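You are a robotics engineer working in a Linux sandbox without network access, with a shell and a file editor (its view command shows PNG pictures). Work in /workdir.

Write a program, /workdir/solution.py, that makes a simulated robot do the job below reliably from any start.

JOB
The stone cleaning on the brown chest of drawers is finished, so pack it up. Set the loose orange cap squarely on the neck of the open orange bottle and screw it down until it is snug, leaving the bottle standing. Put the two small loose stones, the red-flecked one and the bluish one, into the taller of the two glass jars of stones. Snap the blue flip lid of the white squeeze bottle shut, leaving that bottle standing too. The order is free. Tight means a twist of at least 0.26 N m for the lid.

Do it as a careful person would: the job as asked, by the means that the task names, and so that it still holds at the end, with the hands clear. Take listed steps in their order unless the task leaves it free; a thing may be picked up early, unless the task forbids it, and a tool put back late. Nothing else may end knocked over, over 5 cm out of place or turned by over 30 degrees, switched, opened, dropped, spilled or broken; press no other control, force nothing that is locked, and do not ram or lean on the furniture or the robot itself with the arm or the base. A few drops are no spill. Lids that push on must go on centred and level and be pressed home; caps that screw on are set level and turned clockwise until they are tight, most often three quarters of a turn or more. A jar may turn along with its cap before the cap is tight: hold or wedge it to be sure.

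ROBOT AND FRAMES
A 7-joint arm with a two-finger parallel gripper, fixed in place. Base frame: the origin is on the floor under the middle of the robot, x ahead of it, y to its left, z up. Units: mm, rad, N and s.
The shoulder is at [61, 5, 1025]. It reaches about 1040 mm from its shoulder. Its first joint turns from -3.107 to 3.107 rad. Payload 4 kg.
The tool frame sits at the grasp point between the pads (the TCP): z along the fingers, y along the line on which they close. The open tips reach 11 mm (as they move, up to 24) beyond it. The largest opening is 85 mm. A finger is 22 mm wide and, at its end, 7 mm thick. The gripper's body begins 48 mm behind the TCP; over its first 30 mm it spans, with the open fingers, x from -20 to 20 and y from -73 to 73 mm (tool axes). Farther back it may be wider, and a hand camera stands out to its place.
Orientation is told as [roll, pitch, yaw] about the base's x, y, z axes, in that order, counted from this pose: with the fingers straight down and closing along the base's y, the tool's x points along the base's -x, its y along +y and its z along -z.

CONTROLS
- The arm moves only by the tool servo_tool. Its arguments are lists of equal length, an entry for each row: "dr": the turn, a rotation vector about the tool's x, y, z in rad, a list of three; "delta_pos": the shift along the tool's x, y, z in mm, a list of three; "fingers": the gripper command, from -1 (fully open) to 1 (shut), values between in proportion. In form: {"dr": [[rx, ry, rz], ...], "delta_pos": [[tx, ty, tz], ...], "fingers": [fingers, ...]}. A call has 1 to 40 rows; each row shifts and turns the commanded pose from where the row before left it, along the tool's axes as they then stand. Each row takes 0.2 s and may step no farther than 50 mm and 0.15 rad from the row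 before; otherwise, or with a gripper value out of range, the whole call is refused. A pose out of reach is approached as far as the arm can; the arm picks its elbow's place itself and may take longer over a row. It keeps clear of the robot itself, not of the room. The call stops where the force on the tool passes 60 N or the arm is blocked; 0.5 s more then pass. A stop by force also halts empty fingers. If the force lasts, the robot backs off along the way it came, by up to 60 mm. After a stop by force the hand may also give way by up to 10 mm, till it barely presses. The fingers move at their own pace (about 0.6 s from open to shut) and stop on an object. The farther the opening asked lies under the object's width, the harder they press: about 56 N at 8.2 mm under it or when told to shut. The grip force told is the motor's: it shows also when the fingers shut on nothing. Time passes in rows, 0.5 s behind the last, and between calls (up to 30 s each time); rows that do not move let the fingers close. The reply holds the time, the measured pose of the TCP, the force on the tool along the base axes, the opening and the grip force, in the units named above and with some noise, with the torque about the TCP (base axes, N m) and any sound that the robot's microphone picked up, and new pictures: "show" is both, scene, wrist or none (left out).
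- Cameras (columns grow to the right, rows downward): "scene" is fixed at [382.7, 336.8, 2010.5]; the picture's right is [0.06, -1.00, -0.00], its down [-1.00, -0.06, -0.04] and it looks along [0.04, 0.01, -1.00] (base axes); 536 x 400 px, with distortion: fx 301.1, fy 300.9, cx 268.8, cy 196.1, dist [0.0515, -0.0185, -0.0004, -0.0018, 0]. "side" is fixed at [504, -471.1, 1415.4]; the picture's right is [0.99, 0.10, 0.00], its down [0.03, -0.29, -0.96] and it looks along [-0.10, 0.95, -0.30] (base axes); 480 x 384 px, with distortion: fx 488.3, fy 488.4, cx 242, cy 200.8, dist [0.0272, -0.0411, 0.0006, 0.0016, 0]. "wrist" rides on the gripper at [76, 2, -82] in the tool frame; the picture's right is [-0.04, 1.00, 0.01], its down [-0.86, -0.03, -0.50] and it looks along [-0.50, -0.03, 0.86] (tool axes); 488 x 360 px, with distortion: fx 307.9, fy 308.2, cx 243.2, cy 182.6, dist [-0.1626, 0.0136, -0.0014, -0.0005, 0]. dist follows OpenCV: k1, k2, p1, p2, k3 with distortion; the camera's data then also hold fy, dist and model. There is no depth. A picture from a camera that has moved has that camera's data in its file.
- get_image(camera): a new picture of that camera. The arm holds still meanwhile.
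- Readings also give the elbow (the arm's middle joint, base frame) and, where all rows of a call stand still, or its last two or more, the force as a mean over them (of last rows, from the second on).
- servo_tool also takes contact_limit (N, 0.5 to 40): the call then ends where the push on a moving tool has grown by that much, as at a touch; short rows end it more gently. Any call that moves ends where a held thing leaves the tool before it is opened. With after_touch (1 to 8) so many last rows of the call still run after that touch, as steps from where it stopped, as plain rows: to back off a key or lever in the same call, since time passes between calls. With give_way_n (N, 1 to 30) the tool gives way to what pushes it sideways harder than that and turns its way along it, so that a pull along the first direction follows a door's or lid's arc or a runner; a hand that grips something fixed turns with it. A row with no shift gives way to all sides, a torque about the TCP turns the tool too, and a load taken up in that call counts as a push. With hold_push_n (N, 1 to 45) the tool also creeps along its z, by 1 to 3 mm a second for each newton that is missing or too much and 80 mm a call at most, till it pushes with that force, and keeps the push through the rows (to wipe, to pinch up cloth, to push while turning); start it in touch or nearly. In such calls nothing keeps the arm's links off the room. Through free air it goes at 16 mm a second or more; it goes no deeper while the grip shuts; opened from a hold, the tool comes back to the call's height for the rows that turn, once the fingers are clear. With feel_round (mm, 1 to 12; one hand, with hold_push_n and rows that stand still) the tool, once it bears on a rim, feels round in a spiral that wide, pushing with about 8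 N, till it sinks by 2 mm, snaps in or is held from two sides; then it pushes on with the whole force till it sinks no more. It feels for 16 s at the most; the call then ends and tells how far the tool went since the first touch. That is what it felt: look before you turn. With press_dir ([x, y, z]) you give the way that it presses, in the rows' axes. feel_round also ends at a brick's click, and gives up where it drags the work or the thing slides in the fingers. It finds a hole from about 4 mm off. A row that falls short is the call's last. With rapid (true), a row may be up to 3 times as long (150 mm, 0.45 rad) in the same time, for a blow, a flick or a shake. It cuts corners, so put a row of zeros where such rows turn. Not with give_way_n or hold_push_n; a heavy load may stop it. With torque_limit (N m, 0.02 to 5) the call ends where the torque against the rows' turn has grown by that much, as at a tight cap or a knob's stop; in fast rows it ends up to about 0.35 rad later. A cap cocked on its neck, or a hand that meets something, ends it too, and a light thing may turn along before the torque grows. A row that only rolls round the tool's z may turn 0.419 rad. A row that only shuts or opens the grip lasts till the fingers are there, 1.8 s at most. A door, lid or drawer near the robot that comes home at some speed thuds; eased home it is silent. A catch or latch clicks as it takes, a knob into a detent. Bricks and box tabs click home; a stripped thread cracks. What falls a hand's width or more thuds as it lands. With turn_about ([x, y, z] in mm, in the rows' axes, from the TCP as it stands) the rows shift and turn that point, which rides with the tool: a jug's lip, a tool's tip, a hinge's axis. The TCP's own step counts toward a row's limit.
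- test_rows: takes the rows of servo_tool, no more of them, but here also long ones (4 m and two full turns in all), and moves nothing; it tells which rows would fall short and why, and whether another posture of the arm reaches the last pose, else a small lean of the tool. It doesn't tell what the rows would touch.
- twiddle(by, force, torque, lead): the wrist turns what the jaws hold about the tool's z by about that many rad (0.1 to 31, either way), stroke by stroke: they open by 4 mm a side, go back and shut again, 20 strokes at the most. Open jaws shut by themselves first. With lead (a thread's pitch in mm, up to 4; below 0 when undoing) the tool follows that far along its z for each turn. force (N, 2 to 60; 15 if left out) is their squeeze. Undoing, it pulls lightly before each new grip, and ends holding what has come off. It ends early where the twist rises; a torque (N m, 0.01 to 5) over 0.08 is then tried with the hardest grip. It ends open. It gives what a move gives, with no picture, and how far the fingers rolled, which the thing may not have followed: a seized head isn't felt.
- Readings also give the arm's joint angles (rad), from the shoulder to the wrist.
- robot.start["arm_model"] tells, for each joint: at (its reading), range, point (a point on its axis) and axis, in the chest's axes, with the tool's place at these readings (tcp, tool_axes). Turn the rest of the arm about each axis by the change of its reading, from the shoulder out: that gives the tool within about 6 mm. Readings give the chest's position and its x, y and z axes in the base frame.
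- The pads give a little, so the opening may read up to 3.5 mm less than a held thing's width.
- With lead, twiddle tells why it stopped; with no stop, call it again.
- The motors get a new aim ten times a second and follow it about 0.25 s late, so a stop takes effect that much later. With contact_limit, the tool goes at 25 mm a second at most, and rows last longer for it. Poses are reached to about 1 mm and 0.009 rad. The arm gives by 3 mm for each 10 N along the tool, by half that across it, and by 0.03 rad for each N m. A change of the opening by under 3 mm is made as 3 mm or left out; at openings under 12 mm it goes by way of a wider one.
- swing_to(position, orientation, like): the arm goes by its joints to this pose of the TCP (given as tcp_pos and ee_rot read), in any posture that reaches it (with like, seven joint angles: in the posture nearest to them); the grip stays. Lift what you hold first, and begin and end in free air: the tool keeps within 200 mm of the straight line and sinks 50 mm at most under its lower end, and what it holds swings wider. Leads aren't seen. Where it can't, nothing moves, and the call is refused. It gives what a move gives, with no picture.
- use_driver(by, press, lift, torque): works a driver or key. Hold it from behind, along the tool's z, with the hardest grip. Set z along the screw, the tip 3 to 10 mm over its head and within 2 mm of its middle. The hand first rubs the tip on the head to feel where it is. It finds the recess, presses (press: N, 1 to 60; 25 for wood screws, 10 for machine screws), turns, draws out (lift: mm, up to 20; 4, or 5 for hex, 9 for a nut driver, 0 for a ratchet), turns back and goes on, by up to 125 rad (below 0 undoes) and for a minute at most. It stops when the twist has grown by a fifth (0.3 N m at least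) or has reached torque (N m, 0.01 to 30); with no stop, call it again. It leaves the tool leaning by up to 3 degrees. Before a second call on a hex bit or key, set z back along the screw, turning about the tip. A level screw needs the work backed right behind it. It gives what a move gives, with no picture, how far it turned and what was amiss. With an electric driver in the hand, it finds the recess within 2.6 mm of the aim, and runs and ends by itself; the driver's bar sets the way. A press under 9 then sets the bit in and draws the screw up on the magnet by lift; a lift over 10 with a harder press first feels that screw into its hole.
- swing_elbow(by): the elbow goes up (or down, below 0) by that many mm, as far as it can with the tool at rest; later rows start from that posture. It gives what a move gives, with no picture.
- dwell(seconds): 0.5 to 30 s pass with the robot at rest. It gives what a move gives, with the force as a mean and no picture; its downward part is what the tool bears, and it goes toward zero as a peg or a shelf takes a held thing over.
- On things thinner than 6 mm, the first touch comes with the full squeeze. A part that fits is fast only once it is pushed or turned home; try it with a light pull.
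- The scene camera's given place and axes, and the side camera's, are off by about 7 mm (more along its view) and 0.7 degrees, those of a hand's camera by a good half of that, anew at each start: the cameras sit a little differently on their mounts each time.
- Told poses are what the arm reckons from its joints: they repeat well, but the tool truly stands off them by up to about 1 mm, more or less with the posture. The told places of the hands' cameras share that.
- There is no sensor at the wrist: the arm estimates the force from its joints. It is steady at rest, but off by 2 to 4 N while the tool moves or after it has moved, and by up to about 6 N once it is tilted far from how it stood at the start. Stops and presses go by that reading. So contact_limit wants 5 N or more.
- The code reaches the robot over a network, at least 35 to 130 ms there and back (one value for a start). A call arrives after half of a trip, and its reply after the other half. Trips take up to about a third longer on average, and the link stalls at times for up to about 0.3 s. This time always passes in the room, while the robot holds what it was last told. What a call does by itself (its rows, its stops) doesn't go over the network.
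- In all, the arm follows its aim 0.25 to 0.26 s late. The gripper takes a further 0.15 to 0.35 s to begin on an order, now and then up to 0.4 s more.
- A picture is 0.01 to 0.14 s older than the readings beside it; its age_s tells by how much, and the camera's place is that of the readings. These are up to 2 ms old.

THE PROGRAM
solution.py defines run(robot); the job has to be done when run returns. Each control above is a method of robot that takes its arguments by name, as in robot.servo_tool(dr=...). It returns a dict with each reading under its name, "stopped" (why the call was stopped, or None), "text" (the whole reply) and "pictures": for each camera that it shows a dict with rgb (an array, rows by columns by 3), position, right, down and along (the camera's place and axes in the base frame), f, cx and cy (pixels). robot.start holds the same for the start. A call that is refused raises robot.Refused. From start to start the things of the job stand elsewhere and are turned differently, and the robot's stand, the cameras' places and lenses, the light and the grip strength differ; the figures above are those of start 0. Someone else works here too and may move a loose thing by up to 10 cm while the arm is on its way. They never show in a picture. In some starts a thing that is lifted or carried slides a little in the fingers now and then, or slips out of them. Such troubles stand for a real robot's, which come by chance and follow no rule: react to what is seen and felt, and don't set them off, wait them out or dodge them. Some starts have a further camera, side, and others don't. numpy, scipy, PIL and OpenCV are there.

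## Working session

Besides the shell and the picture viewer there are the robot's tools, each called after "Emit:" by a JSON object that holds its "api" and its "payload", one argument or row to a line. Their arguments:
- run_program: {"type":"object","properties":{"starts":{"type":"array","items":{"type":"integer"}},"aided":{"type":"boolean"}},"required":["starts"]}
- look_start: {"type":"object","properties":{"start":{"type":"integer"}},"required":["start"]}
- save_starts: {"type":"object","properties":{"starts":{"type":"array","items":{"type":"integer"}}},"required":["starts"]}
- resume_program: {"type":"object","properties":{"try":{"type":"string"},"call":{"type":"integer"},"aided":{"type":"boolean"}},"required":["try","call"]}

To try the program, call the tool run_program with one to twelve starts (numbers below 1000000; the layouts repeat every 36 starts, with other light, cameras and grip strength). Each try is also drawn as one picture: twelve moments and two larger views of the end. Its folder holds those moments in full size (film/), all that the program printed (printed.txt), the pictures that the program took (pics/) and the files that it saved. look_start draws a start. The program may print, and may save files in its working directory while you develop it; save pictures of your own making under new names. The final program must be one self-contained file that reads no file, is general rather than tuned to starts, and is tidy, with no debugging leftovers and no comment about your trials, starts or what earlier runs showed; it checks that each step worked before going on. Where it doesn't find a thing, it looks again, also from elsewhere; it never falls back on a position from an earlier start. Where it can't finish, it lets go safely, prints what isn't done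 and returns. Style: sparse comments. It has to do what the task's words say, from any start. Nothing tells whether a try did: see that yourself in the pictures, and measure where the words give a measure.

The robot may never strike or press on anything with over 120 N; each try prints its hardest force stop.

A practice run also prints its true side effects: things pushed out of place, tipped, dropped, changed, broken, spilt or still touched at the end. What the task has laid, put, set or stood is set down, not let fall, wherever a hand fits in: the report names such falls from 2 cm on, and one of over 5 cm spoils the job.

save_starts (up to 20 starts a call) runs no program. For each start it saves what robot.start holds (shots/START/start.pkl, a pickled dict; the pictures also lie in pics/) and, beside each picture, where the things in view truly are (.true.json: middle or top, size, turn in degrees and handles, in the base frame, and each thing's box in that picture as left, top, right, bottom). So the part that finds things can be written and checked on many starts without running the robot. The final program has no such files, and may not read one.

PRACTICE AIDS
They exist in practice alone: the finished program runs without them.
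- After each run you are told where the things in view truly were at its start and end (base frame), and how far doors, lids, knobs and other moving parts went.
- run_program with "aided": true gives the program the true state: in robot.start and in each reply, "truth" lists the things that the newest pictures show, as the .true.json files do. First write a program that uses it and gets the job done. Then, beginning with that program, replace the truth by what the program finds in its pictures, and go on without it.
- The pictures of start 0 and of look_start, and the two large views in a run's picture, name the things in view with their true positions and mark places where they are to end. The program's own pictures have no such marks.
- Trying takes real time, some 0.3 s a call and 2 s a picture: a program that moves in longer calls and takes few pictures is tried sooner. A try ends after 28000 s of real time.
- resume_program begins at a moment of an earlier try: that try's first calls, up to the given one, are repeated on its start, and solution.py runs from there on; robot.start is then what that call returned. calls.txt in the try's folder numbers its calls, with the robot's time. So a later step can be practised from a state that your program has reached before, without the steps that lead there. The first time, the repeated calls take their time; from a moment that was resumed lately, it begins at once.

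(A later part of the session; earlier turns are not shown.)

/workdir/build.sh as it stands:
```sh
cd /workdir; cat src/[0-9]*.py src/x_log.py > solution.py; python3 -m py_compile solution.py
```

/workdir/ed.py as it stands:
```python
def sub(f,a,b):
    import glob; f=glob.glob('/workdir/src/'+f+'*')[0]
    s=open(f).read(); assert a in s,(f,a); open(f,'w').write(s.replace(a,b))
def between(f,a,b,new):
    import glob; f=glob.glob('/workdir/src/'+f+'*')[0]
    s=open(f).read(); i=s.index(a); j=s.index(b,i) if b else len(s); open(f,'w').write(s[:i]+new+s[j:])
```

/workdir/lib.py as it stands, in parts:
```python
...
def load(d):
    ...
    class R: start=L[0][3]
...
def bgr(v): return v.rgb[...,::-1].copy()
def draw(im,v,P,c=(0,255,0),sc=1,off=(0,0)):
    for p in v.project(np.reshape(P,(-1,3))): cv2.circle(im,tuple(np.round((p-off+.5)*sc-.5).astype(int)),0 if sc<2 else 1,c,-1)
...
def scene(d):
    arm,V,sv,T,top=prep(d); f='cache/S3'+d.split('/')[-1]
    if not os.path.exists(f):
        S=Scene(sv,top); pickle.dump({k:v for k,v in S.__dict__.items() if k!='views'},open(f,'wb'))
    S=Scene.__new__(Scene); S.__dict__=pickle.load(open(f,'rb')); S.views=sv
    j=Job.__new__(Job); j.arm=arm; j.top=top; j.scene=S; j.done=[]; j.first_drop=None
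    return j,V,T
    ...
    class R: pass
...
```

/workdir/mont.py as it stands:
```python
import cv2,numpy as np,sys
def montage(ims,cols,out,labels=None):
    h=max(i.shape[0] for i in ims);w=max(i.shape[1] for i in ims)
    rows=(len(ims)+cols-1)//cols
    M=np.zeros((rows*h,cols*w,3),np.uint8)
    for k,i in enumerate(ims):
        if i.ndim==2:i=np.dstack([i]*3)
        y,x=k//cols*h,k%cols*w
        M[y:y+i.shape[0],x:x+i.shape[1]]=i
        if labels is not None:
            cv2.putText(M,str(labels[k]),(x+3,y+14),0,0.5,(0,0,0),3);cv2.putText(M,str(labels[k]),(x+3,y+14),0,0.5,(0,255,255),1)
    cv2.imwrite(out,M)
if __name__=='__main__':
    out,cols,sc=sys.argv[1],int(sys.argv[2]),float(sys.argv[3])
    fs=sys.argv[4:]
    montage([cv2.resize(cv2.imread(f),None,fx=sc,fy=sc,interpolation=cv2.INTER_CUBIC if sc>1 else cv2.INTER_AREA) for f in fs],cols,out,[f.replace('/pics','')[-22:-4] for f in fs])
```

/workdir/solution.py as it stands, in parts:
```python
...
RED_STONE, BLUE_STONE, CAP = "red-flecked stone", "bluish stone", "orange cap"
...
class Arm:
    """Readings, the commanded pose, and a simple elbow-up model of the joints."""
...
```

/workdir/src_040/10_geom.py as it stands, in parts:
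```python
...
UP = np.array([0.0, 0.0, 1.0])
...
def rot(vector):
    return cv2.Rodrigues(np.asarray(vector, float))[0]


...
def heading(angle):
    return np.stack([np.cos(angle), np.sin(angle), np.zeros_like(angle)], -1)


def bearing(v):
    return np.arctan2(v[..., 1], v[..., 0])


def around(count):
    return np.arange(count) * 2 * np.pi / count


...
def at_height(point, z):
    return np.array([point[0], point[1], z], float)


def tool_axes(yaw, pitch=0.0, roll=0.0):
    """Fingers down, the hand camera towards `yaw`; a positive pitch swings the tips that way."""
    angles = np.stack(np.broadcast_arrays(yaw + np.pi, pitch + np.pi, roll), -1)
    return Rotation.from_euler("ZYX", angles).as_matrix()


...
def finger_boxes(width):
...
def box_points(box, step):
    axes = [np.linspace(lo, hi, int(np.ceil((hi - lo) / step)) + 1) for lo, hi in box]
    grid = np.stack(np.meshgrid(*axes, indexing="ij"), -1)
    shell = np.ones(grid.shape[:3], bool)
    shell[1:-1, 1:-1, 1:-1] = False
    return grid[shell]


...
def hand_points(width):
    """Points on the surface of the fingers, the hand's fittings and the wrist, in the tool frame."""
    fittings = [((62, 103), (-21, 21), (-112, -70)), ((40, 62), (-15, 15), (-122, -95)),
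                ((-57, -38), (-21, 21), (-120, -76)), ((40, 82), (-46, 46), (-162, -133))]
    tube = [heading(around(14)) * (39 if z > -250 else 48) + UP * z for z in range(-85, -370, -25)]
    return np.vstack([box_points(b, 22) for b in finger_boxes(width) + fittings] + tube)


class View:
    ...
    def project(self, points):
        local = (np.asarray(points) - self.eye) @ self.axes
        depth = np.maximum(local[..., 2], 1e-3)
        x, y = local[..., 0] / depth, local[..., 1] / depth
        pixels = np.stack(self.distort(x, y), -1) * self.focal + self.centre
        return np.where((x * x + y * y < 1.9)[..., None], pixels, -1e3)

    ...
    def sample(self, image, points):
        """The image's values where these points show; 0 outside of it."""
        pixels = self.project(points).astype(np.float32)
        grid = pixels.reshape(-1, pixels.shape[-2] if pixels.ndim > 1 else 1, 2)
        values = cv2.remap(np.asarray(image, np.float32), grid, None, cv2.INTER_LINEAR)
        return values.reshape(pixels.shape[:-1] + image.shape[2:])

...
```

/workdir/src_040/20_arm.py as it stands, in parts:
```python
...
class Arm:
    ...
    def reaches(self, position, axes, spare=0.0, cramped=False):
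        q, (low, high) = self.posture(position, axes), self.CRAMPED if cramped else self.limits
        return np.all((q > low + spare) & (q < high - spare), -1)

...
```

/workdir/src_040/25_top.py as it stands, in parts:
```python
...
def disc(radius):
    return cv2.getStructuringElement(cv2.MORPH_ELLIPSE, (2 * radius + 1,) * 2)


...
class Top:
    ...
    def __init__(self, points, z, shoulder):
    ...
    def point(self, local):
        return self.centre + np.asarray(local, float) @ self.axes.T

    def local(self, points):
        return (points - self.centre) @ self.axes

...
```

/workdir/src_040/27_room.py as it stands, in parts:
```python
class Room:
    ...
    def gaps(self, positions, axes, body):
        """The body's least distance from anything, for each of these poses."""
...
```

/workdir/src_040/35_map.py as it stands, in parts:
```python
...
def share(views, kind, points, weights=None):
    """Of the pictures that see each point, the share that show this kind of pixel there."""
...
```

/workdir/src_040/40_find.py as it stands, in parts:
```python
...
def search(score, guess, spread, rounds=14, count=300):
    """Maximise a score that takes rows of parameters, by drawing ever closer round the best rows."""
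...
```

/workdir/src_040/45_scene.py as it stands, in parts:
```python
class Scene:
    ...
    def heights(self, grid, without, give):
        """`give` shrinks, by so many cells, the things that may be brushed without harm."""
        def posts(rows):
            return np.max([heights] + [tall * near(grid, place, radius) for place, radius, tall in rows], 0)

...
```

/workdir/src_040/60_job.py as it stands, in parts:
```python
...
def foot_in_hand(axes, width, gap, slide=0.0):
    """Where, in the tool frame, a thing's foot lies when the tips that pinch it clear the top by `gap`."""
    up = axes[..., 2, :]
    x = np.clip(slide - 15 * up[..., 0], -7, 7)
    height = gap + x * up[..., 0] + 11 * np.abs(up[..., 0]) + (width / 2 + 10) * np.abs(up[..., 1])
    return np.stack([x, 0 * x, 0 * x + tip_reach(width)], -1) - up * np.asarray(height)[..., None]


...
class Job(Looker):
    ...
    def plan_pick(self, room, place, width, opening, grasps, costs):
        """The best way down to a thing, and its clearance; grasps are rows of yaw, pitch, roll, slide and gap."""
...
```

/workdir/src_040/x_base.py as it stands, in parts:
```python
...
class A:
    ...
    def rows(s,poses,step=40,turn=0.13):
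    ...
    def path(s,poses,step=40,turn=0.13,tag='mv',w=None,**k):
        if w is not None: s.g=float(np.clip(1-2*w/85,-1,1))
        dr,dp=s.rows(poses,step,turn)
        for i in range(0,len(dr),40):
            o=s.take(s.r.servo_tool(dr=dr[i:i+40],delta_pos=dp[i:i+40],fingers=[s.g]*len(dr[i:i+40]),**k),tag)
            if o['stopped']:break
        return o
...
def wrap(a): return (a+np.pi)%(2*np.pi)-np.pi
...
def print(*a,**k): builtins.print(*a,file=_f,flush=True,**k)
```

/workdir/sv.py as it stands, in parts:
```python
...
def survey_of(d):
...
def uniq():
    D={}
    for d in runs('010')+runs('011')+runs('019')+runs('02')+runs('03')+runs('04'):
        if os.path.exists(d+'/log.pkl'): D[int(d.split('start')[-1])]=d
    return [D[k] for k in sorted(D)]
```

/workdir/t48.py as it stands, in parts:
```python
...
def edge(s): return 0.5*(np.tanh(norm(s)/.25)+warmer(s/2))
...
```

Emit:
{"api": "resume_program", "payload": {
  "try": "043_start32",
  "call": 20,
  "aided": true
}}

```text
start 32: the program ran to its end; ended at 74 s after 8 calls; force stops 0; side effects: none; picture: runs/045_start32/film.png
truly, at the start (base frame, mm): cleaner bottle middle [443.0, 185.0, 985.0], turned -106.0 degrees; jasper stone middle [427.0, 373.0, 864.0], turned 113.0 degrees; tall jar middle [588.0, 218.0, 978.0], turned -177.0 degrees; sodalite stone middle [720.0, 256.0, 863.0], turned -74.0 degrees; cream cleanser flip lid middle [511.0, -210.0, 1077.0], turned to 110.0 degrees (shut 0.0, open 150.0); field stone middle [581.0, 4.0, 962.0], turned 50.0 degrees; field stone middle [589.0, 220.0, 1022.0], turned -55.0 degrees; field stone middle [580.0, 5.0, 932.0], turned -177.0 degrees; short jar middle [581.0, 7.0, 944.0], turned 162.0 degrees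; field stone middle [585.0, 214.0, 992.0], turned -20.0 degrees; field stone middle [579.0, 8.0, 902.0], turned 2.0 degrees; field stone middle [591.0, 218.0, 962.0], turned -107.0 degrees; mounted sketch middle [714.0, 45.0, 1013.0], turned -77.0 degrees; lid middle [454.0, 5.0, 865.0], turned 176.0 degrees; field stone middle [582.0, 217.0, 932.0], turned -169.0 degrees; field stone middle [581.0, 8.0, 871.0], turned -172.0 degrees
truly, at the end (base frame, mm): cleaner bottle middle [443.0, 185.0, 985.0], turned -106.0 degrees; jasper stone middle [427.0, 373.0, 864.0], turned 113.0 degrees; tall jar middle [588.0, 218.0, 978.0], turned -177.0 degrees; sodalite stone middle [720.0, 256.0, 863.0], turned -74.0 degrees; cream cleanser flip lid middle [511.0, -210.0, 1077.0], turned to 110.0 degrees (shut 0.0, open 150.0); mounted sketch middle [714.0, 45.0, 1013.0], turned -77.0 degrees; field stone middle [581.0, 4.0, 962.0], turned 50.0 degrees; cream cleanser middle [513.0, -179.0, 955.0], turned 177.0 degrees; field stone middle [580.0, 5.0, 932.0], turned -177.0 degrees; short jar middle [581.0, 7.0, 944.0], turned 162.0 degrees; model car middle [685.0, -189.0, 864.0], turned 177.0 degrees; field stone middle [579.0, 8.0, 902.0], turned 2.0 degrees; baseball glove middle [564.0, -376.0, 934.0], turned 177.0 degrees
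truly, parts that move: cream cleanser flip lid turns from 0 (shut) to 150 (open) degrees: 110 at the start, 110 to 110 on the way, 110 at the end
wall 24.888970084093586 True [ 0.5 -1.1 -0.1]
wall 24.17372006086117 True [-1.5 -1.6  0.1]
```

```bash
cd /workdir && cp solution_042.py solution.py; cat src/40_find.py
```

```text
def peaks(score, grid, count, apart):
    """The best places of a map with their scores, this far from each other at least."""
    score, found = score.copy(), []
    for _ in range(count):
        best = np.unravel_index(np.argmax(score), score.shape)
        if score[best] <= 0:
            break
        found.append((grid[best], score[best]))
        score[near(grid, grid[best], apart)] = 0
    return found


def search(score, guess, spread, rounds=14, count=300):
    """Maximise a score that takes rows of parameters, by drawing ever closer round the best rows."""
    random = np.random.default_rng(0)
    spread = np.asarray(spread, float)
    rows = guess + spread * random.uniform(-1, 1, (4 * count, len(spread)))
    for turn in range(rounds):
        scores = score(rows)
        best = rows[np.argsort(-scores)[:count // 12]]
        scatter = 0.6 * best.std(0) + 0.15 * spread * 0.65 ** turn
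        rows = np.vstack([best, random.choice(best, count) + scatter * random.normal(size=(count, len(spread)))])
    return best[0], scores.max()


def ring_score(views, contrast, rows, gap, depth=0.0):
    """How well level circles (x, y, z, radius), or drums this deep under them, lie on an edge.

    `contrast` rates the step in tint from outside to inside."""
    spokes, total, seen = heading(around(40)), 0.0, 0.0
    for view in views:
        image = np.dstack([view.tint, view.usable])
        near_side = (view.eye - rows[:, :3]) @ spokes.T > rows[:, 3:]
        centres = rows[:, None, :3] - UP * depth * near_side[..., None]
        inner, outer = (view.sample(image, centres + spokes * (rows[:, 3, None, None] + side * gap))
                        for side in (-1, 1))
        usable = inner[..., 3] * outer[..., 3] > 0.99
        total, seen = total + (contrast(inner[..., :3] - outer[..., :3]) * usable).sum(1), seen + usable.sum(1)
    return total / np.maximum(seen, 28 * min(len(views), 4))


def fit_ring(views, contrast, guess, spread, gaps=(2.5, 0.8), depth=0.0):
    for gap in gaps:
        guess, _ = search(lambda rows: ring_score(views, contrast, rows, gap, depth), guess, spread)
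        spread = np.minimum(spread, gap)
    return guess, ring_score(views, contrast, guess[None], max(gap, 2.0), depth)[0]


def greyer(step):
    return np.tanh((0.82 * step[..., 1] - 0.57 * step[..., 0]) / 0.2)


def more_orange(step):
    return np.tanh((step[..., 2] - step[..., 1]) / 0.8)


def warmer(step):
    return np.tanh(step @ [1, -0.6, 0.6] / 0.2)


def hollow(step):
    return np.tanh((norm(step * [1, 0.6, 0.5]) - 0.7 * step[..., 2]) / 0.7)


def find_jars(views, top):
    """Columns of grey stones that stand in a grey ring of glass, as (x, y, top of the stones, radius)."""
    grid = top.grid(4.0, -40)
    spokes = heading(around(16))
    column = np.mean([share(views, "grey", grid + UP * h) for h in (20, 45, 70, 95)], 0)
    column = cv2.GaussianBlur(column, (0, 0), 3) - cv2.GaussianBlur(column, (0, 0), 12)
    jars = []
    for place, _ in peaks(column, grid, 6, 70):
        ring, score = fit_ring(views, greyer, [*place[:2], top.z + 4, 55], [12, 12, 0, 13], (3.0,))
        within = ring_score(views, greyer, ring * [[1, 1, 1, part] for part in (0.72, 0.76, 0.8)], 3.0).min()
        jars.append((min(score, 0.2 - within), ring))
    jars = sorted(jars, key=lambda jar: -jar[0])
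    print("#", [round(float(j[0]), 2) for j in jars])
    levels = np.arange(40, 240, 3.0)
    for _, ring in jars[:2]:
        solid = share(views, "grey", ring[:3] + spokes * 14 + UP * levels[:, None, None]).mean(1)
        ring[2] += levels[np.argmax(np.cumsum(solid - 0.8 * solid[:20].mean()))]
    return sorted([ring for score, ring in jars[:2] if score > 0.2], key=lambda ring: -ring[2] - 15 * ring[3])


def shows_stack(view, top, jar):
    """Whether a picture from above has the pale stones in the middle of this jar."""
    middle = at_height(jar, top.z + 2.9 * jar[3]) + np.vstack([heading(around(16)) * r for r in (8, 14, 20)])
    print("# jar", np.median(view.sample(view.pale, middle)))
    return np.median(view.sample(view.pale, middle)) > 0.14


def find_bottle(views, top, capped):
    """The mouth above the tallest orange thing, as (x, y, z, radius)."""
    grid = top.grid(4.0, -10)
    column = np.mean([share(views, "orange", grid + UP * top.z * h) for h in (0.19, 0.22, 0.25, 0.27)], 0)
    contrast, cap = (more_orange, [0, 0, 20, 3]) if capped else (hollow, 0)
    mouths = []
    for place, filled in peaks(cv2.GaussianBlur(column, (0, 0), 3), grid, 3, 60):
        guess = np.array([*place[:2], 1.29 * top.z, 0.0213 * top.z]) + cap
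        ring, score = fit_ring(views, contrast, guess, [14, 14, 20 * (not capped), 3 * (not capped)], (4.0, 2.0))
        mouths.append((score * filled, ring - cap))
    print("#", [round(float(j[0]), 2) for j in mouths])
    score, ring = max(mouths, key=lambda mouth: mouth[0], default=(0, None))
    return ring if score > 0.12 else None


def bottle_surface(height):
    """Points and normals of an oval bottle with round shoulders, its long side along x."""
    levels, spokes = np.r_[0, np.linspace(0.005, 0.86, 40)], heading(around(120))
    spokes /= np.sum(np.abs(spokes) ** 2.5, 1, keepdims=True) ** 0.4
    taper = np.interp(levels, [0, 0.005, 0.03, 0.66, 0.73, 0.8, 0.94], [0.3, 0.1, 0, 0, 0.1, 0.32, 1])[:, None, None]
    points = height * (spokes * ((1 - taper) * [0.215, 0.134, 0] + taper * 0.072) + UP * levels[:, None, None])
    return points, unit(np.cross(np.gradient(points, axis=1), np.gradient(points, axis=0)))


def fit_bottle(views, top, mouth, yaws, shifts=np.zeros((1, 3))):
    """Which bearing of the bottle's long side, and which shift, put its outline best on the pictures' edges."""
    foot = at_height(mouth, top.z)
    points, normals = bottle_surface(mouth[2] - top.z)
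    scores = np.zeros((len(yaws), len(shifts)))
    for view in views:
        image = np.dstack([view.tint, view.usable])
        for i, yaw in enumerate(yaws):
            turn = rot(UP * yaw)
            facing = np.sum(normals * ((view.eye - foot) @ turn - points), -1) > 0
            outline = facing & ~(np.roll(facing, 1, 1) & np.roll(facing, -1, 1) & np.roll(facing, 1, 0))
            places = foot + shifts[:, None, None] + points[outline] @ turn.T
            gaps = np.multiply.outer([2, 4], normals[outline] @ turn.T)
            inner, outer = view.sample(image, places - gaps), view.sample(image, places + gaps)
            edge = (np.tanh(norm((inner - outer)[..., :3]) / 0.6) - 0.4) * inner[..., 3] * outer[..., 3]
            scores[i] += edge.mean((1, 2)) * (1 - 0.1 * (norm(shifts) / max(shifts.max(), 4.5)) ** 2)
    best = np.argmax(ndimage.gaussian_filter1d(scores.max(1), 0.04 / abs(yaws[1] - yaws[0])))
    return yaws[best], shifts[np.argmax(scores[best])]


def find_urn(views, top):
    """The widest ring of the round wooden urn, which is lower than the bottle."""
    grid = top.grid(6.0)
    column = np.mean([share(views, "warm", grid + UP * h) for h in (30, 60, 90)], 0)
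    column = cv2.GaussianBlur(column - share(views, "orange", grid + UP * 0.21 * top.z), (0, 0), 4)
    rings = [fit_ring(views, warmer, [*place[:2], 1.105 * top.z, 0.072 * top.z], [28, 28, 0, 5], (5.0, 2.5), 20)
             for place, _ in peaks(column, grid, 3, 100)]
    print("# urn", [round(float(j[1]), 2) for j in rings])
    ring, score = max(rings, key=lambda fit: fit[1] - abs(fit[0][3] / top.z - 0.074) * 8, default=(None, 0))
    return ring if score > 0.25 else None


def find_lid(views, top):
    """The middle of a small blue thing at a bottle's height."""
    grid = top.grid(6.0, -20)[:, :, None] + UP * np.arange(0.21, 0.305, 0.01)[:, None] * top.z
    blue = share(views, "blue", grid)
    blue = ndimage.gaussian_filter(blue, (1.5, 1.5, 1)) - ndimage.gaussian_filter(blue, (9, 9, 1))
    place, score = (peaks(blue, grid, 1, 0) + [(None, 0)])[0]
    print("#", [round(float(j[1]), 2) for j in peaks(blue, grid, 2, 80)])
    return place if score > 0.2 else None


def spot_looks(view, grid, step):
    """For each place of a grid: the tint and speckle of a stone-sized spot, and how much bare wood lies round it."""
    def mean(image, radius):
        kernel = disc(round(radius / step)).astype(np.float32)
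        return cv2.filter2D(image, -1, kernel / kernel.sum())

    light = view.tint[..., 2]
    speckle = np.abs(light - cv2.GaussianBlur(light, (0, 0), 2))
    image = view.sample(np.dstack([view.tint, speckle, view.usable, view.bare]), grid)
    rim = (mean(image[..., 4:], 36) * 36 ** 2 - mean(image[..., 4:], 26) * 26 ** 2) / (36 ** 2 - 26 ** 2)
    return np.dstack([mean(image[..., :5], 10), rim[..., 1] / np.maximum(rim[..., 0], 0.5)]).transpose(2, 0, 1)


def ramp(value, zero, one):
    return np.clip((value - zero) / (one - zero), 0, 1)


def find_small(views, top, jars):
    """The likeliest places of the cap and the stones, for those that are seen."""
    grid = top.grid(2.0, 35) + UP * 12
    scores, seen = 0.0, 0.0
    for view in views:
        red, blue, light, speckle, usable, alone = spot_looks(view, grid, 2.0)
        stone = ramp(speckle, 0.015, 0.05) * ramp(light, -0.35, -0.1)
        looks = [stone * ramp(blue, 0.05, 0.12) * ramp(red, -0.25, -0.16) * ramp(red, 0.15, 0.05)
                 * ramp(0.57 * blue + 0.82 * red, -0.04, 0.01),
                 stone * ramp(blue, 0.15, 0.25) * ramp(blue, 0.7, 0.55) * ramp(red, -0.18, -0.26),
                 ramp(0.5 * light - blue, 0.3, 0.45) * ramp(light, 0.1, 0.3) * ramp(speckle, 0.1, 0.06)]
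        weight = (usable > 0.98) * np.sqrt(steepness(view, grid))
        scores, seen = scores + np.array(looks + [ramp(alone, 0.2, 0.7)]) * weight, seen + weight
    *scores, alone = scores / np.maximum(seen, 0.8)
    alone *= top.holds(grid, -8)
    for jar in jars:
        alone *= ~near(grid, jar, jar[3] + 5)
    halo = disc(16) - np.pad(disc(14), 2)
    found = {}
    for name, score in zip((RED_STONE, BLUE_STONE, CAP), scores):
        score = cv2.GaussianBlur(score, (0, 0), 2.5)
        best = peaks((score - 0.7 * cv2.dilate(score, halo)) * alone, grid, 2, 40)
        print("#", [round(float(j[1]), 2) for j in best])
        if best and best[0][1] > 0.35:
            weight = score * (norm(grid - best[0][0]) < 22)
            found[name] = np.tensordot(weight, grid, 2) / weight.sum()
    return found


def square_round(place, half):
    offsets = np.arange(-half, half + 1.0)
    return place + combinations(offsets, offsets, [0]).reshape(len(offsets), -1, 3)


def fit_stone(views, top, place):
    """The points of the stone-coloured patch near this place in close pictures, and how clearly it stands out."""
    grid = square_round(at_height(place, top.z + 11), 45)
    odd = morph(share(views, "stony", grid, steepness) > 0.6, cv2.MORPH_CLOSE, 3)
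    kernel = np.pad(disc(13), 11) / disc(13).sum() - 0.7 * (disc(24) - np.pad(disc(19), 5)) / (np.pi * 215)
    match = cv2.filter2D(odd.astype(np.float32), -1, kernel) * near(grid, place, 16)
    for middle, score in peaks(match, grid, 1, 0):
        patch = grid[morph(odd, cv2.MORPH_OPEN, 4) & near(grid, middle, 21)]
        if len(patch) > 250:
            return patch, score
    raise Trouble("it is not where it was seen")


def shows_speckle(view, place):
    grid = square_round(place, 20)
    light = view.sample(view.tint[..., 2], grid)
    speckle = np.abs(cv2.GaussianBlur(light, (0, 0), 0.7) - cv2.GaussianBlur(light, (0, 0), 3))
    return np.median(speckle[near(grid, place, 12)]) > 0.042


def lid_outline(lid):
    """Points on the collar and on the flap of a lid (x, y, z of the collar's top, radius, hinge bearing, opening)."""
    centre, radius, out = lid[:3], lid[3], heading(lid[4])
    ring = heading(around(20)) * radius
    flap = np.vstack([ring, ring + UP * 0.4 * radius]) - out * 1.05 * radius
    return (centre + np.vstack([ring, ring - UP * 0.85 * radius]),
            centre + out * 1.05 * radius + flap @ rot(np.cross(UP, out) * lid[5]).T)


def fit_lid(views, guesses, spread):
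    """The lid whose outline best covers the blue patches, and how well it does."""
    patches = []
    for view in views:
        zone = view.cover(guesses.mean(0)[:3] + box_points([(-70, 70), (-70, 70), (-25, 40)], 200)) & view.usable
        if zone.any():
            x, y, w, h = cv2.boundingRect(zone.astype(np.uint8))
            blue = ramp(view.tint[..., 1], 0.3, 0.58)
            blue = np.maximum(blue, ndimage.binary_erosion(ndimage.binary_fill_holes(blue > 0.5)))
            patches.append((view, (x, y), ((2 * blue - 1) * zone)[y:y + h, x:x + w].astype(np.float32)))

    def overlap(lid):
        parts, total, area = lid_outline(lid), 0.0, 1.0
        for view, corner, blue in patches:
            mask = np.zeros(blue.shape, np.uint8)
            for part in parts:
                pixels = np.round((view.project(part) - corner) * 16).astype(np.int32)
                cv2.fillConvexPoly(mask, cv2.convexHull(pixels), 1, shift=4)
            count = cv2.countNonZero(mask)
            total, area = total + cv2.mean(blue, mask)[0] * count, area + count
        return total, area

    def score(rows):
        return np.array([overlap(row)[0] if -0.05 < row[5] < 2.7 else -np.inf for row in rows])

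    lid, _ = max((search(score, guess, spread, 18, 120) for guess in guesses), key=lambda fit: fit[1])
    return lid, np.divide(*overlap(lid))
```

```bash
cd /workdir && cat sv.py; ls cache | tr '\n' ' ' | cut -c1-1500
```

```text
from lib import *
import lib,io,contextlib
def survey_of(d):
    f='/workdir/cache/SV'+d.split('/')[-1]
    if not os.path.exists(f):
        arm,V,S,T=loadc(d)
        if 'tall jar' not in T: pickle.dump(None,open(f,'wb')); return None
        z0=T['tall jar']['foot_top_z'][0]; top=rough_top(S[0],arm.shoulder)
        top=Top(S[0].on_level(S[0].project(top.grid(10.).reshape(-1,3)),z0),z0,arm.shoulder)
        sv=[v for v in V[1:] if v.tag in ('','first','survey')]
        T=sv[-1].T
        for v in sv: v.T=None
        raw=pickle.dumps(sv)
        for v in sv: classify(v,top)
        top=exact_top(sv,top,arm.shoulder)
        pickle.dump((pickle.loads(raw),top,T),open(f,'wb'))
    r=pickle.load(open(f,'rb'))
    if r:
        for v in r[0]: classify(v,r[1])
    return r
def uniq():
    D={}
    for d in runs('010')+runs('011')+runs('019')+runs('02')+runs('03')+runs('04'):
        if os.path.exists(d+'/log.pkl'): D[int(d.split('start')[-1])]=d
    return [D[k] for k in sorted(D)]
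010_start1.npy 010_start11.npy 010_start13.npy 010_start15.npy 010_start16.npy 010_start18.npy 010_start19.npy 010_start2.npy 010_start3.npy 010_start4.npy 010_start7.npy 010_start8.npy 011_start0.npy 011_start10.npy 011_start12.npy 011_start14.npy 011_start17.npy 011_start38.npy 011_start40.npy 011_start49.npy 011_start5.npy 011_start51.npy 011_start6.npy 011_start9.npy 012_start5.npy 016_start10.npy 016_start5.npy 017_start0.npy 017_start1.npy 017_start14.npy 017_start16.npy 017_start19.npy 017_start2.npy 017_start7.npy 017_start8.npy 018_start1.npy 018_start11.npy 018_start17.npy 018_start3.npy 018_start8.npy 019_start1.npy 019_start11.npy 019_start3600.npy 019_start3610.npy 019_start3614.npy 019_start3619.npy 020_start1.npy 020_start11.npy 020_start3600.npy 020_start3614.npy 020_start3619.npy 021_start1.npy 021_start13.npy 021_start15.npy 021_start3.npy 021_start4.npy 021_start6.npy 021_start9.npy 022_start13.npy 022_start4.npy 022_start6.npy 022_start9.npy 023_start12.npy 023_start18.npy 023_start2.npy 023_start40.npy 023_start5.npy 023_start9.npy 024_start108010.npy 024_start360011.npy 024_start50408.npy 024_start720016.npy 024_start7207.npy 024_start76.npy 025_start37.npy 025_start39.npy 025_start42.npy 025_start45.npy 025_start51.npy 025_start900017.npy 026_start44.npy 026_start49.npy 026_start50.npy 026_start51.npy 026_start55.npy 026_start78.npy 027_start40.npy 027_start41.npy 027_start46.npy 029_start44.npy 030_start1.npy 030_start18.npy 030_start2.npy 030_start40.
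```

```bash
cd /workdir && cat > t105.py <<'EOF'
from sv import *
lib.print=lambda *a:None
U=uniq()
for d in U[int(sys.argv[1])::2]:
    f='/workdir/cache/SV'+d.split('/')[-1]
    if not os.path.exists(f):
        try: survey_of(d)
        except Exception as e: print(d,e)
EOF
(timeout 560 python3 t105.py 0 & timeout 560 python3 t105.py 1; wait); cat > t106.py <<'EOF'
from sv import *
seen={}
for d in uniq():
    f='/workdir/cache/SV'+d.split('/')[-1]; n=int(d.split('start')[-1])
    if n%36 in seen or not os.path.exists(f): continue
    r=pickle.load(open(f,'rb'))
    if not r: continue
    V,top,T=r; t=T.get('mounted sketch'); z=top.z
    if t: l=top.local(np.array(t['centre'])); seen[n%36]='%d: %s x%.2f back %d yaw %d'%(n%36,(np.array(t['size'])/z*1000).round().astype(int),l[0]/top.half[0],top.half[1]-l[1],np.degrees(wrap(np.radians(t['yaw'])-bearing(top.along))))
print(' | '.join(seen[k] for k in sorted(seen)))
EOF
python3 t106.py
```

```text
0: [318  85 396] x-0.14 back 55 yaw 4 | 1: [353  92 395] x-0.19 back 49 yaw -13 | 2: [331  88 370] x-0.12 back 43 yaw -6 | 3: [334  85 370] x-0.22 back 51 yaw -4 | 4: [355  93 394] x-0.13 back 29 yaw 0 | 5: [329  91 366] x-0.23 back 52 yaw 9 | 6: [328  85 405] x-0.08 back 59 yaw 1 | 7: [332  92 379] x-0.09 back 37 yaw 1 | 8: [360  83 362] x-0.09 back 47 yaw -3 | 9: [347  82 382] x-0.04 back 61 yaw 1 | 10: [324  89 397] x-0.24 back 49 yaw -8 | 11: [335  88 394] x-0.13 back 29 yaw 0 | 12: [331  92 401] x-0.11 back 55 yaw 1 | 13: [340  84 364] x-0.07 back 56 yaw 11 | 14: [326  90 388] x-0.18 back 42 yaw -6 | 15: [325  94 361] x-0.11 back 46 yaw -6 | 16: [326  94 347] x-0.11 back 42 yaw -5 | 17: [331  84 378] x-0.07 back 35 yaw 5 | 18: [347  84 388] x-0.10 back 50 yaw 5 | 19: [317  86 373] x-0.15 back 65 yaw -12 | 20: [344  91 375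] x-0.08 back 65 yaw 2 | 25: [343  89 374] x-0.12 back 41 yaw -5 | 26: [340  91 367] x-0.15 back 54 yaw -17 | 29: [335  88 350] x-0.15 back 54 yaw 0 | 31: [332  92 367] x-0.11 back 37 yaw -5 | 32: [323  85 379] x-0.06 back 70 yaw 16
```

```bash
cd /workdir && cat > t107.py <<'EOF'
from sv import *
ims=[]
for n in (31,32,6):
    d=[d for d in uniq() if d.endswith('start%d'%n)][0]; V,top,T=survey_of(d); t=T['mounted sketch']; c=np.array(t['centre']); R=rot(UP*np.radians(t['yaw'])); s=np.array(t['size'])/2
    C=np.array([c+R@(s*[a,b,e]) for a in(-1,1) for b in(-1,1) for e in(-1,1)])
    for k in (5,11,13):
        v=V[k]; im=bgr(v); P=v.project(C)
        for a in range(8):
            for b in range(a):
                if bin(a^b).count('1')==1: draw(im,v,np.linspace(C[a],C[b],60))
        ims.append(cv2.resize(im[:280],None,fx=.85,fy=.85))
montage(ims,3,'v/a.png')
EOF
python3 t107.py
```

```text
(no output)
```

View /workdir/v/a.png

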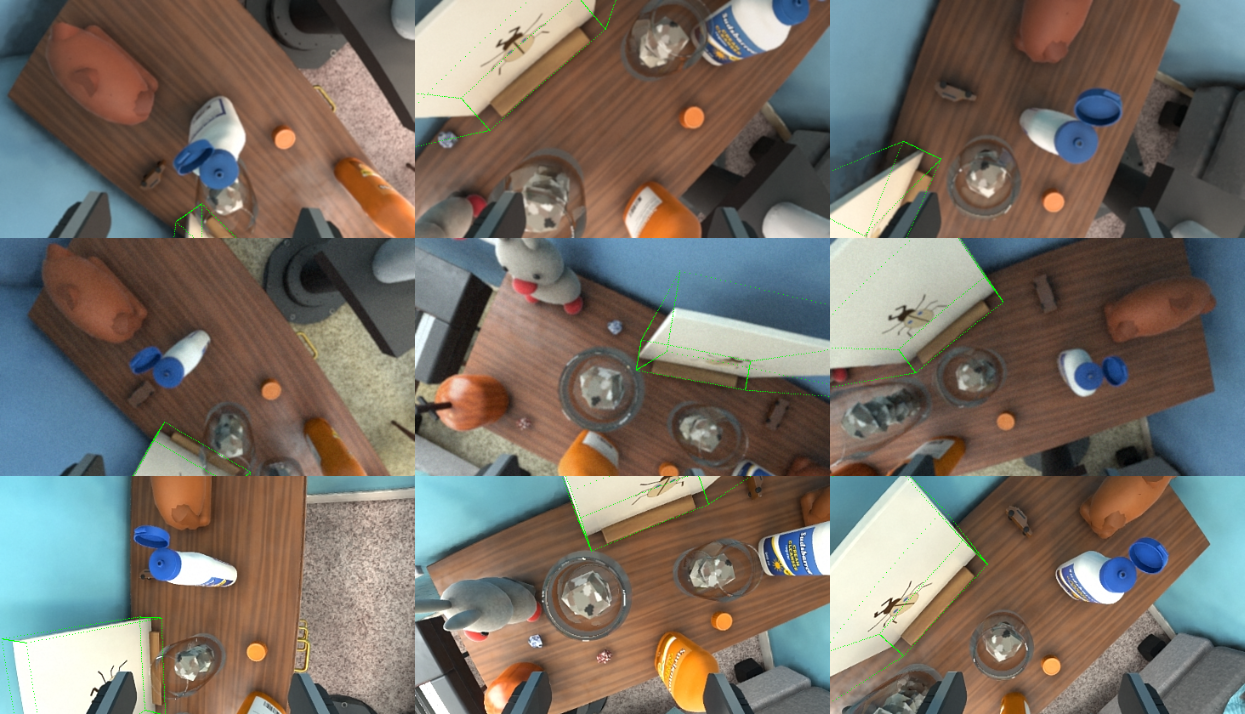

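```bash
cd /workdir && cat > t108.py <<'EOF'
from sv import *
np.set_printoptions(precision=3)
def score(views,top,rows,gap):
    # x,y,yaw,half,top,bottom,lean,thick
    t=np.linspace(-.9,.9,10); one=np.ones(10)
    uv=np.c_[np.r_[t,t,one,-one],np.r_[one,-one,t,t]]; out=np.trunc(uv)
    along=heading(rows[:,2]); back=np.cross(UP,along); up=UP+back*rows[:,6:7]
    foot=np.c_[rows[:,:2],0*rows[:,0]+top.z]
    h=(rows[:,4:5]+rows[:,5:6])/2+uv[:,1]*(rows[:,4:5]-rows[:,5:6])/2
    P=foot[:,None]+along[:,None]*(uv[:,0]*rows[:,3:4])[...,None]+up[:,None]*h[...,None]
    N=along[:,None]*out[:,:1]+up[:,None]*out[:,1:]
    tot=seen=0
    for v in views:
        img=np.dstack([v.tint@[.5,0,1],v.usable])
        Q=P+back[:,None]*(rows[:,7:8]*(np.sum((v.eye-P)*N,-1)>0))[...,None]
        a,b=v.sample(img,Q-gap*N),v.sample(img,Q+gap*N); u=a[...,1]*b[...,1]>.99
        tot=tot+(np.tanh((a-b)[...,0]/.4)*u).sum(1); seen=seen+u.sum(1)
    return tot/np.maximum(seen,100)
seen=set()
for d in uniq():
    n=int(d.split('start')[-1])
    if n%36 in seen or n%3!=int(sys.argv[1]): continue
    r=survey_of(d)
    if not r: continue
    seen.add(n%36); V,top,T=r; t=T['mounted sketch']; z=top.z; c=np.array(t['centre']); yaw=np.radians(t['yaw'])
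    g=np.array([*c[:2],yaw,t['size'][0]/2,t['size'][2],20,.1,8]); sp=np.array([15,15,.05,8,10,10,.08,5])
    for gap in (8,3): g,s=search(lambda r:score(V,top,r,gap),g,sp,20); sp=sp/2
    l=(at_height(g,0)-at_height(c,0))@rot(UP*yaw)
    print(n,'%.2f'%s,'dx %.1f dy/depth %.2f dyaw %.1f dw %.1f dh %.1f bot %.3f lean %.3f th %.1f'%(l[0],l[1]/t['size'][1],np.degrees(g[2]-yaw),2*g[3]-t['size'][0],g[4]-t['size'][2],g[5]/z,g[6],g[7]))
EOF
(python3 t108.py 0 & python3 t108.py 1; wait)
```

```text
0 0.71 dx -1.0 dy/depth -0.08 dyaw -0.3 dw -0.6 dh -2.3 bot 0.018 lean 0.008 th 8.0
3 0.74 dx 0.3 dy/depth -0.07 dyaw -0.5 dw -1.7 dh -1.3 bot 0.016 lean 0.006 th 6.2
6 0.74 dx -0.2 dy/depth -0.07 dyaw -0.2 dw -2.0 dh -1.4 bot 0.019 lean 0.005 th 6.9
9 0.71 dx 0.3 dy/depth -0.09 dyaw -0.1 dw -3.9 dh -2.4 bot 0.019 lean 0.003 th 8.0
12 0.76 dx -0.2 dy/depth -0.07 dyaw -0.1 dw -0.5 dh -2.3 bot 0.018 lean 0.007 th 7.2
15 0.73 dx -1.9 dy/depth -0.05 dyaw -0.3 dw -2.1 dh -3.0 bot 0.016 lean 0.003 th 9.8
18 0.75 dx -0.3 dy/depth -0.07 dyaw 0.1 dw -1.7 dh -3.2 bot 0.017 lean 0.006 th 7.2
1 0.76 dx -0.1 dy/depth -0.06 dyaw -0.6 dw -0.9 dh -2.6 bot 0.017 lean 0.006 th 7.9
4 0.71 dx -0.3 dy/depth -0.08 dyaw -0.1 dw 1.0 dh -2.0 bot 0.017 lean 0.015 th 6.9
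7 0.65 dx 0.3 dy/depth -0.10 dyaw 0.3 dw 0.9 dh -0.5 bot 0.017 lean 0.010 th 7.8
10 0.71 dx 1.5 dy/depth -0.06 dyaw -0.0 dw -1.0 dh -4.6 bot 0.020 lean 0.008 th 8.7
13 0.56 dx -0.1 dy/depth -0.08 dyaw -0.5 dw -0.2 dh -0.1 bot 0.016 lean 0.009 th 5.3
16 0.76 dx -2.0 dy/depth -0.08 dyaw -0.5 dw -0.4 dh -1.9 bot 0.016 lean 0.010 th 7.2
19 0.74 dx -0.1 dy/depth -0.08 dyaw 0.0 dw 0.6 dh -1.2 bot 0.017 lean 0.011 th 6.9
31 0.69 dx -0.2 dy/depth -0.07 dyaw -0.4 dw -0.2 dh -3.0 bot 0.019 lean 0.009 th 8.4
61 0.70 dx -0.3 dy/depth -0.07 dyaw -0.6 dw 0.8 dh -4.5 bot 0.016 lean 0.022 th 5.9
```

```bash
cd /workdir && python3 - <<'EOF'
from ed import sub
sub('40','''def find_lid(views, top):''','''def find_board(views, top):
    """The pale picture board that stands upright at the wall, as (x, y, z, bearing, half width) of its top edge."""
    steps, ones = np.linspace(-0.9, 0.9, 10), np.ones(10)
    outline = np.c_[np.r_[steps, steps, ones, -ones], np.r_[ones, -ones, steps, steps]]

    def score(rows, gap):
        frames = np.stack(np.broadcast_arrays(heading(rows[:, 3]), UP), 1)
        halves = np.c_[rows[:, 4], (rows[:, 2] - 1.018 * top.z) / 2]
        points = rows[:, None, :3] + (outline - [0, 1]) * halves[:, None] @ frames
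        out, back = np.trunc(outline) @ frames, np.cross(UP, frames[:, :1]) * BOARD_THICKNESS / 2
        total, seen = 0.0, 0.0
        for view in views:
            image = np.dstack([view.tint @ [0.5, 0, 1], view.usable])
            edges = points + back * np.sign(np.sum((view.eye - points) * out, -1, keepdims=True))
            inner, outer = view.sample(image, edges - gap * out), view.sample(image, edges + gap * out)
            usable = inner[..., 1] * outer[..., 1] > 0.99
            total, seen = total + (np.tanh((inner - outer)[..., 0] / 0.4) * usable).sum(1), seen + usable.sum(1)
        return total / np.maximum(seen, 100)

    board = np.r_[top.point([0, top.half[1] - 55, 0.375 * top.z]), bearing(top.along), 0.168 * top.z]
    spread = np.r_[np.abs(top.axes) @ [0.5 * top.half[0], 35, 25], 0.3, 12]
    for gap in (20.0, 8.0, 3.0):
        board, merit = search(lambda rows: score(rows, gap), board, spread)
        spread = gap * np.array([0.7, 0.7, 1, 0.004, 0.5])
    print("# board", merit)
    return board if merit > 0.45 else None


def find_lid(views, top):''')
sub('10','''CAP_PITCHES =''','''BOARD_THICKNESS = 8.0
CAP_PITCHES =''')
EOF
cat > t109.py <<'EOF'
from sv import *
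M=[]; lib.print=lambda *a:M.append(a[1])
out=[]
for d in uniq()[int(sys.argv[1])::2]:
    n=int(d.split('start')[-1]); r=survey_of(d)
    if not r: continue
    V,top,T=r; t=T['mounted sketch']; z=top.z; c=np.array(t['centre']); yaw=np.radians(t['yaw'])
    t0=time.time(); g=find_board(V[-11:] if len(sys.argv)>2 else V,top)
    if g is None: out.append('%d NONE %.2f'%(n,M[-1])); continue
    l=(at_height(g,0)-at_height(c,0))@rot(UP*yaw); e=np.array([l[0],l[1],wrap(g[3]-yaw)*g[4],g[4]-t['size'][0]/2,g[2]-z-t['size'][2]])
    out.append('%d %.2f %s'%(n,M[-1],e.round().astype(int) if np.abs(e/[3,3,3,3,6]).max()>1 else ''))
print(' | '.join(out),time.time()-t0)
EOF
(python3 t109.py 0 & python3 t109.py 1; wait)
```

```text
1 0.76  | 3 0.74  | 5 0.72  | 7 0.64  | 9 0.70  | 11 0.70  | 13 0.55  | 15 0.71  | 17 0.72  | 19 0.73  | 29 0.72 [ 0 -3 -1 -1  1] | 32 0.63  | 38 0.71  | 40 0.71  | 42 0.71  | 45 0.71  | 49 0.65  | 51 0.70  | 56 0.75  | 62 0.53  | 112 0.73 [  0  -2  -1  -1 -49] | 148 0.65  | 155 0.74  | 159 0.62  | 163 0.64  | 182 0.73  | 184 0.69 [  0  -1  -1  -1 -14] | 187 0.69  | 192 0.72  | 3600 0.71  | 3614 0.76  2.126655340194702
0 0.71  | 2 0.70  | 4 0.70  | 6 0.74  | 8 0.72  | 10 0.71  | 12 0.76  | 14 0.73  | 16 0.75  | 18 0.75  | 26 0.56  | 31 0.68  | 37 0.75  | 39 0.76  | 41 0.70  | 44 0.78  | 46 0.75  | 50 0.74  | 55 0.58  | 61 0.69  | 65 0.73  | 78 0.72  | 122 0.74  | 153 0.66  | 157 0.59  | 160 0.72 [-2 -4 -2 -2 -1] | 180 0.66  | 183 0.73  | 185 0.70  | 190 0.73  | 198 0.74  | 3610 0.74  | 3619 0.68  | 50408 0.71  | 900017 0.72  1.9827747344970703
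```

```bash
cd /workdir && python3 - <<'EOF'
from ed import sub
sub('45','''        self.small = find_small''','''        self.board = find_board(views, top)
        self.small = find_small''')
sub('45','''    def clutter(self, grid):''','''    def from_board(self, grid):
        """How far these points lie beyond the picture board's ends, and how far behind it."""
        if self.board is None:
            return np.inf, np.inf
        local = (grid - self.board[:3]) @ rot(UP * self.board[3])
        return np.abs(local[..., 0]) - self.board[4], local[..., 1]

    def clutter(self, grid):''')
sub('45','''        taken = (share(views, "bare", grid, steepness) < 0.5) & inside
''','''        beyond, behind = self.from_board(grid)
        taken = (share(views, "bare", grid, steepness) < 0.5) & inside & ((beyond > 12) | (behind < -50))
''')
sub('45','''        heights = cv2.erode(heights, disc(give))
        return posts(firm)
''','''        heights = cv2.erode(heights, disc(give))
        beyond, behind = self.from_board(grid)
        heights[(beyond < -35) & (np.abs(behind) < 0.05 * z)] += 25
        heights[(beyond < 3) & (np.abs(behind) < BOARD_THICKNESS)] = 0.41 * z
        return posts(firm)
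''')
sub('45','''self.heights(grid, without, give))''','''self.heights(grid, without, give), 10 + 2.5 * give)''')
sub('27','''    def __init__(self, top, heights):''','''    def __init__(self, top, heights, wall_gap=10.0):''')
sub('27','''top.half + 10, -1)''','''top.half + wall_gap, -1)''')
EOF
(python3 t109.py 0 s| sed 's/[0-9]* 0\.[6-9][0-9]  | //g' & python3 t109.py 1 s| sed 's/[0-9]* 0\.[6-9][0-9]  | //g'; wait)
cat > t110.py <<'EOF'
from lib import *
import lib; sys.modules['__main__'].__dict__.update({k:v for k,v in lib.__dict__.items() if isinstance(v,type)})
j,A,T=pickle.load(open(f'cache/{sys.argv[1]}.pkl','rb')); top=j.top; name,p,width,G,C=A; arm=j.arm
j.scene.board=find_board(j.scene.views,top); pickle.dump((j,A,T),open(f'cache/{sys.argv[1]}.pkl','wb'))
np.set_printoptions(precision=2)
for spare,give in ((18,0),(9,0),(9,1),(9,2),(9,3)):
    room=j.scene.room(name,give); l,c=j.plan_pick(room,p,width,width+spare,G,C)
    if l: print(Rotation.from_matrix(top.axes.T@l.way[0][1]).as_matrix()[:,[0,2]].T.ravel())
EOF
python3 t110.py p31 > v/o1 & python3 t110.py p32 > v/o2; wait; cat v/o1 v/o2; python3 t103.py p31 p32 > /dev/null
```

```text
29 0.71 [ 1 -3 -1 -1  0] | 32 0.59  | 42 0.69 [  0  -2   0  -1 -30] | 51 0.68 [ 0 -3  0 -1 -9] | 112 0.73 [ -1  -2  -1  -1 -48] | 159 0.59  | 184 0.67 [  0  -1  -1  -1 -13] | 3614 0.73 [  1   1  -1   0 -30] 1.6473090648651123
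2 0.68 [ -1  -2   1  -1 -36] | 10 0.66 [  1   1   0  -1 -14] | 37 0.71 [  0  -1  -2  -1 -13] | 160 0.70 [-2 -3 -1 -1 -2] | 900017 0.74  1.5694007873535156
# board 0.6696898158840777
# plan 47 None -inf
# plan 38 None -inf
# plan 38 None -inf
# plan 38 None -inf
# plan 38 -0.16 -0.957736
[ 0.69 -0.71 -0.16 -0.04  0.18 -0.98]
# board 0.5342101429241981
# plan 51 -0.08 4.149936
[-0.6  -0.8  -0.08  0.05  0.06 -1.  ]
# plan 42 0.0 6.714409
[-0.73 -0.68 -0.   -0.03  0.04 -1.  ]
# plan 42 0.08 7.9897933
[-0.85  0.53  0.08 -0.07  0.04 -1.  ]
# plan 42 0.08 8.533099
[-0.85  0.53  0.08 -0.07  0.04 -1.  ]
# plan 42 0.08 9.685467
[-0.85  0.53  0.08 -0.07  0.04 -1.  ]
```

View /workdir/v/a.png

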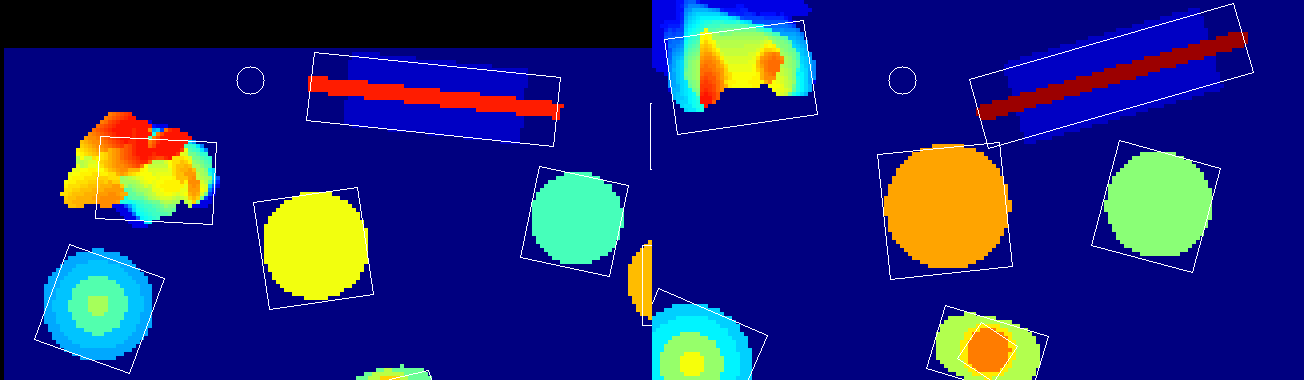

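```bash
cd /workdir && cat > t111.py <<'EOF'
from lib import *
import lib; sys.modules['__main__'].__dict__.update({k:v for k,v in lib.__dict__.items() if isinstance(v,type)})
j,A,T=pickle.load(open(f'cache/{sys.argv[1]}.pkl','rb')); top=j.top; name,p,width,G,C=A; arm=j.arm
np.set_printoptions(precision=2)
def dense(width):
    fittings = [((62, 103), (-21, 21), (-112, -70)), ((40, 62), (-15, 15), (-122, -95)),((-57, -38), (-21, 21), (-120, -76)), ((40, 82), (-46, 46), (-162, -133))]
    tube = [heading(around(36)) * (39 if z > -250 else 48) + UP * z for z in range(-85, -370, -12)]
    return np.vstack([box_points(b, 8) for b in finger_boxes(width) + fittings] + tube)
print(len(hand_points(38)),len(dense(38)))
ax=tool_axes(*G[:,:3].T); feet=foot_in_hand(ax,width,G[:,4],G[:,3]); P0=at_height(p,top.z)-np.einsum('nij,nj->ni',ax,feet)
r=np.flatnonzero(arm.reaches(P0,ax,.02,cramped=True))
room=j.scene.room(name,int(sys.argv[2]))
for off in (0,-6,6,-12,12,-20,20):
    w=width+9+2*abs(off); P=P0+ax[:,:,1]*off
    g=room.gaps(P[r],ax[r],hand_points(w)); c=r[np.argsort(-g)[:300]]; body=dense(w); g2=room.gaps(P[c],ax[c],body); i=c[g2.argmax()]
    W=P[i]+body@ax[i].T; d=ndimage.map_coordinates(room.distance,((top.local(W)-room.low)/4).T,order=1,mode='nearest'); k=d.argmin()
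    print(off,g.max().round(1),g2[0].round(1),g2.max().round(1),G[i]-[bearing(top.along),0,0,0,0],body[k].round(),(top.local(W[k])-top.local(p)).round())
EOF
python3 t111.py p31 3 > v/o1 & python3 t111.py p32 0 > v/o2; wait; cat v/o1 v/o2
```

```text
536 2864
0 -1.0 -1.0 -1.0 [ 5.48 -0.16  0.1  -4.    1.8 ] [  82.   46. -162.] [  31. -125.  160.]
-6 0.3 0.3 0.3 [ 2.69  0.32 -0.15  4.    1.2 ] [ 14.  64. -51.] [31. 37. 80.]
6 0.9 0.9 0.9 [ 5.05 -0.24  0.15  4.    1.2 ] [-57. -21. -76.] [-13.  36. 108.]
-12 2.6 2.6 2.6 [ 2.6   0.32 -0.15  0.    1.2 ] [ 14.  62. -32.] [23. 34. 60.]
12 1.8 1.3 1.3 [ 4.87 -0.24  0.05  0.    2.4 ] [  47.   46. -155.] [-53. -93. 154.]
-20 2.8 -0.1 1.8 [ 2.69  0.24 -0.15  4.    1.2 ] [ 14.  70. -36.] [20. 35. 65.]
20 2.2 1.4 1.4 [ 4.87 -0.24  0.    0.    3.  ] [  47.   46. -133.] [-53. -89. 136.]
536 2864
0 8.8 8.8 8.8 [ 4.07 -0.16  0.05  4.    2.4 ] [ 14. -67. -95.] [ 33. -58. 112.]
-6 8.4 8.2 8.2 [6.77 0.16 0.   4.   3.  ] [ -7.  69. -88.] [  6. -68. 103.]
6 11.8 11.8 11.8 [ 3.98  0.    0.   -4.    3.  ] [ 14. -69. -95.] [ 35. -55. 110.]
-12 9.0 9.0 9.0 [6.42 0.24 0.1  0.   1.8 ] [ 14.  70. -71.] [  6. -67.  84.]
12 15.5 14.6 14.7 [ 4.07  0.    0.   -4.    3.  ] [  82.  -46. -162.] [-25. -89. 177.]
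-20 7.8 7.4 7.4 [6.95 0.32 0.05 4.   2.4 ] [ -7.  72. -89.] [  4. -70.  98.]
20 14.8 13.4 13.6 [ 4.07  0.   -0.05 -4.    2.4 ] [  82.  -46. -162.] [-24. -90. 176.]
```

```bash
cd /workdir; cat > blueonly.sh <<'EOF'
cd /workdir; sh build.sh; sed -i 's/Arm.CRAMPED), steps)/Arm.CRAMPED), [BLUE_STONE])/' solution.py
EOF
sh blueonly.sh
```

```text
(no output)
```

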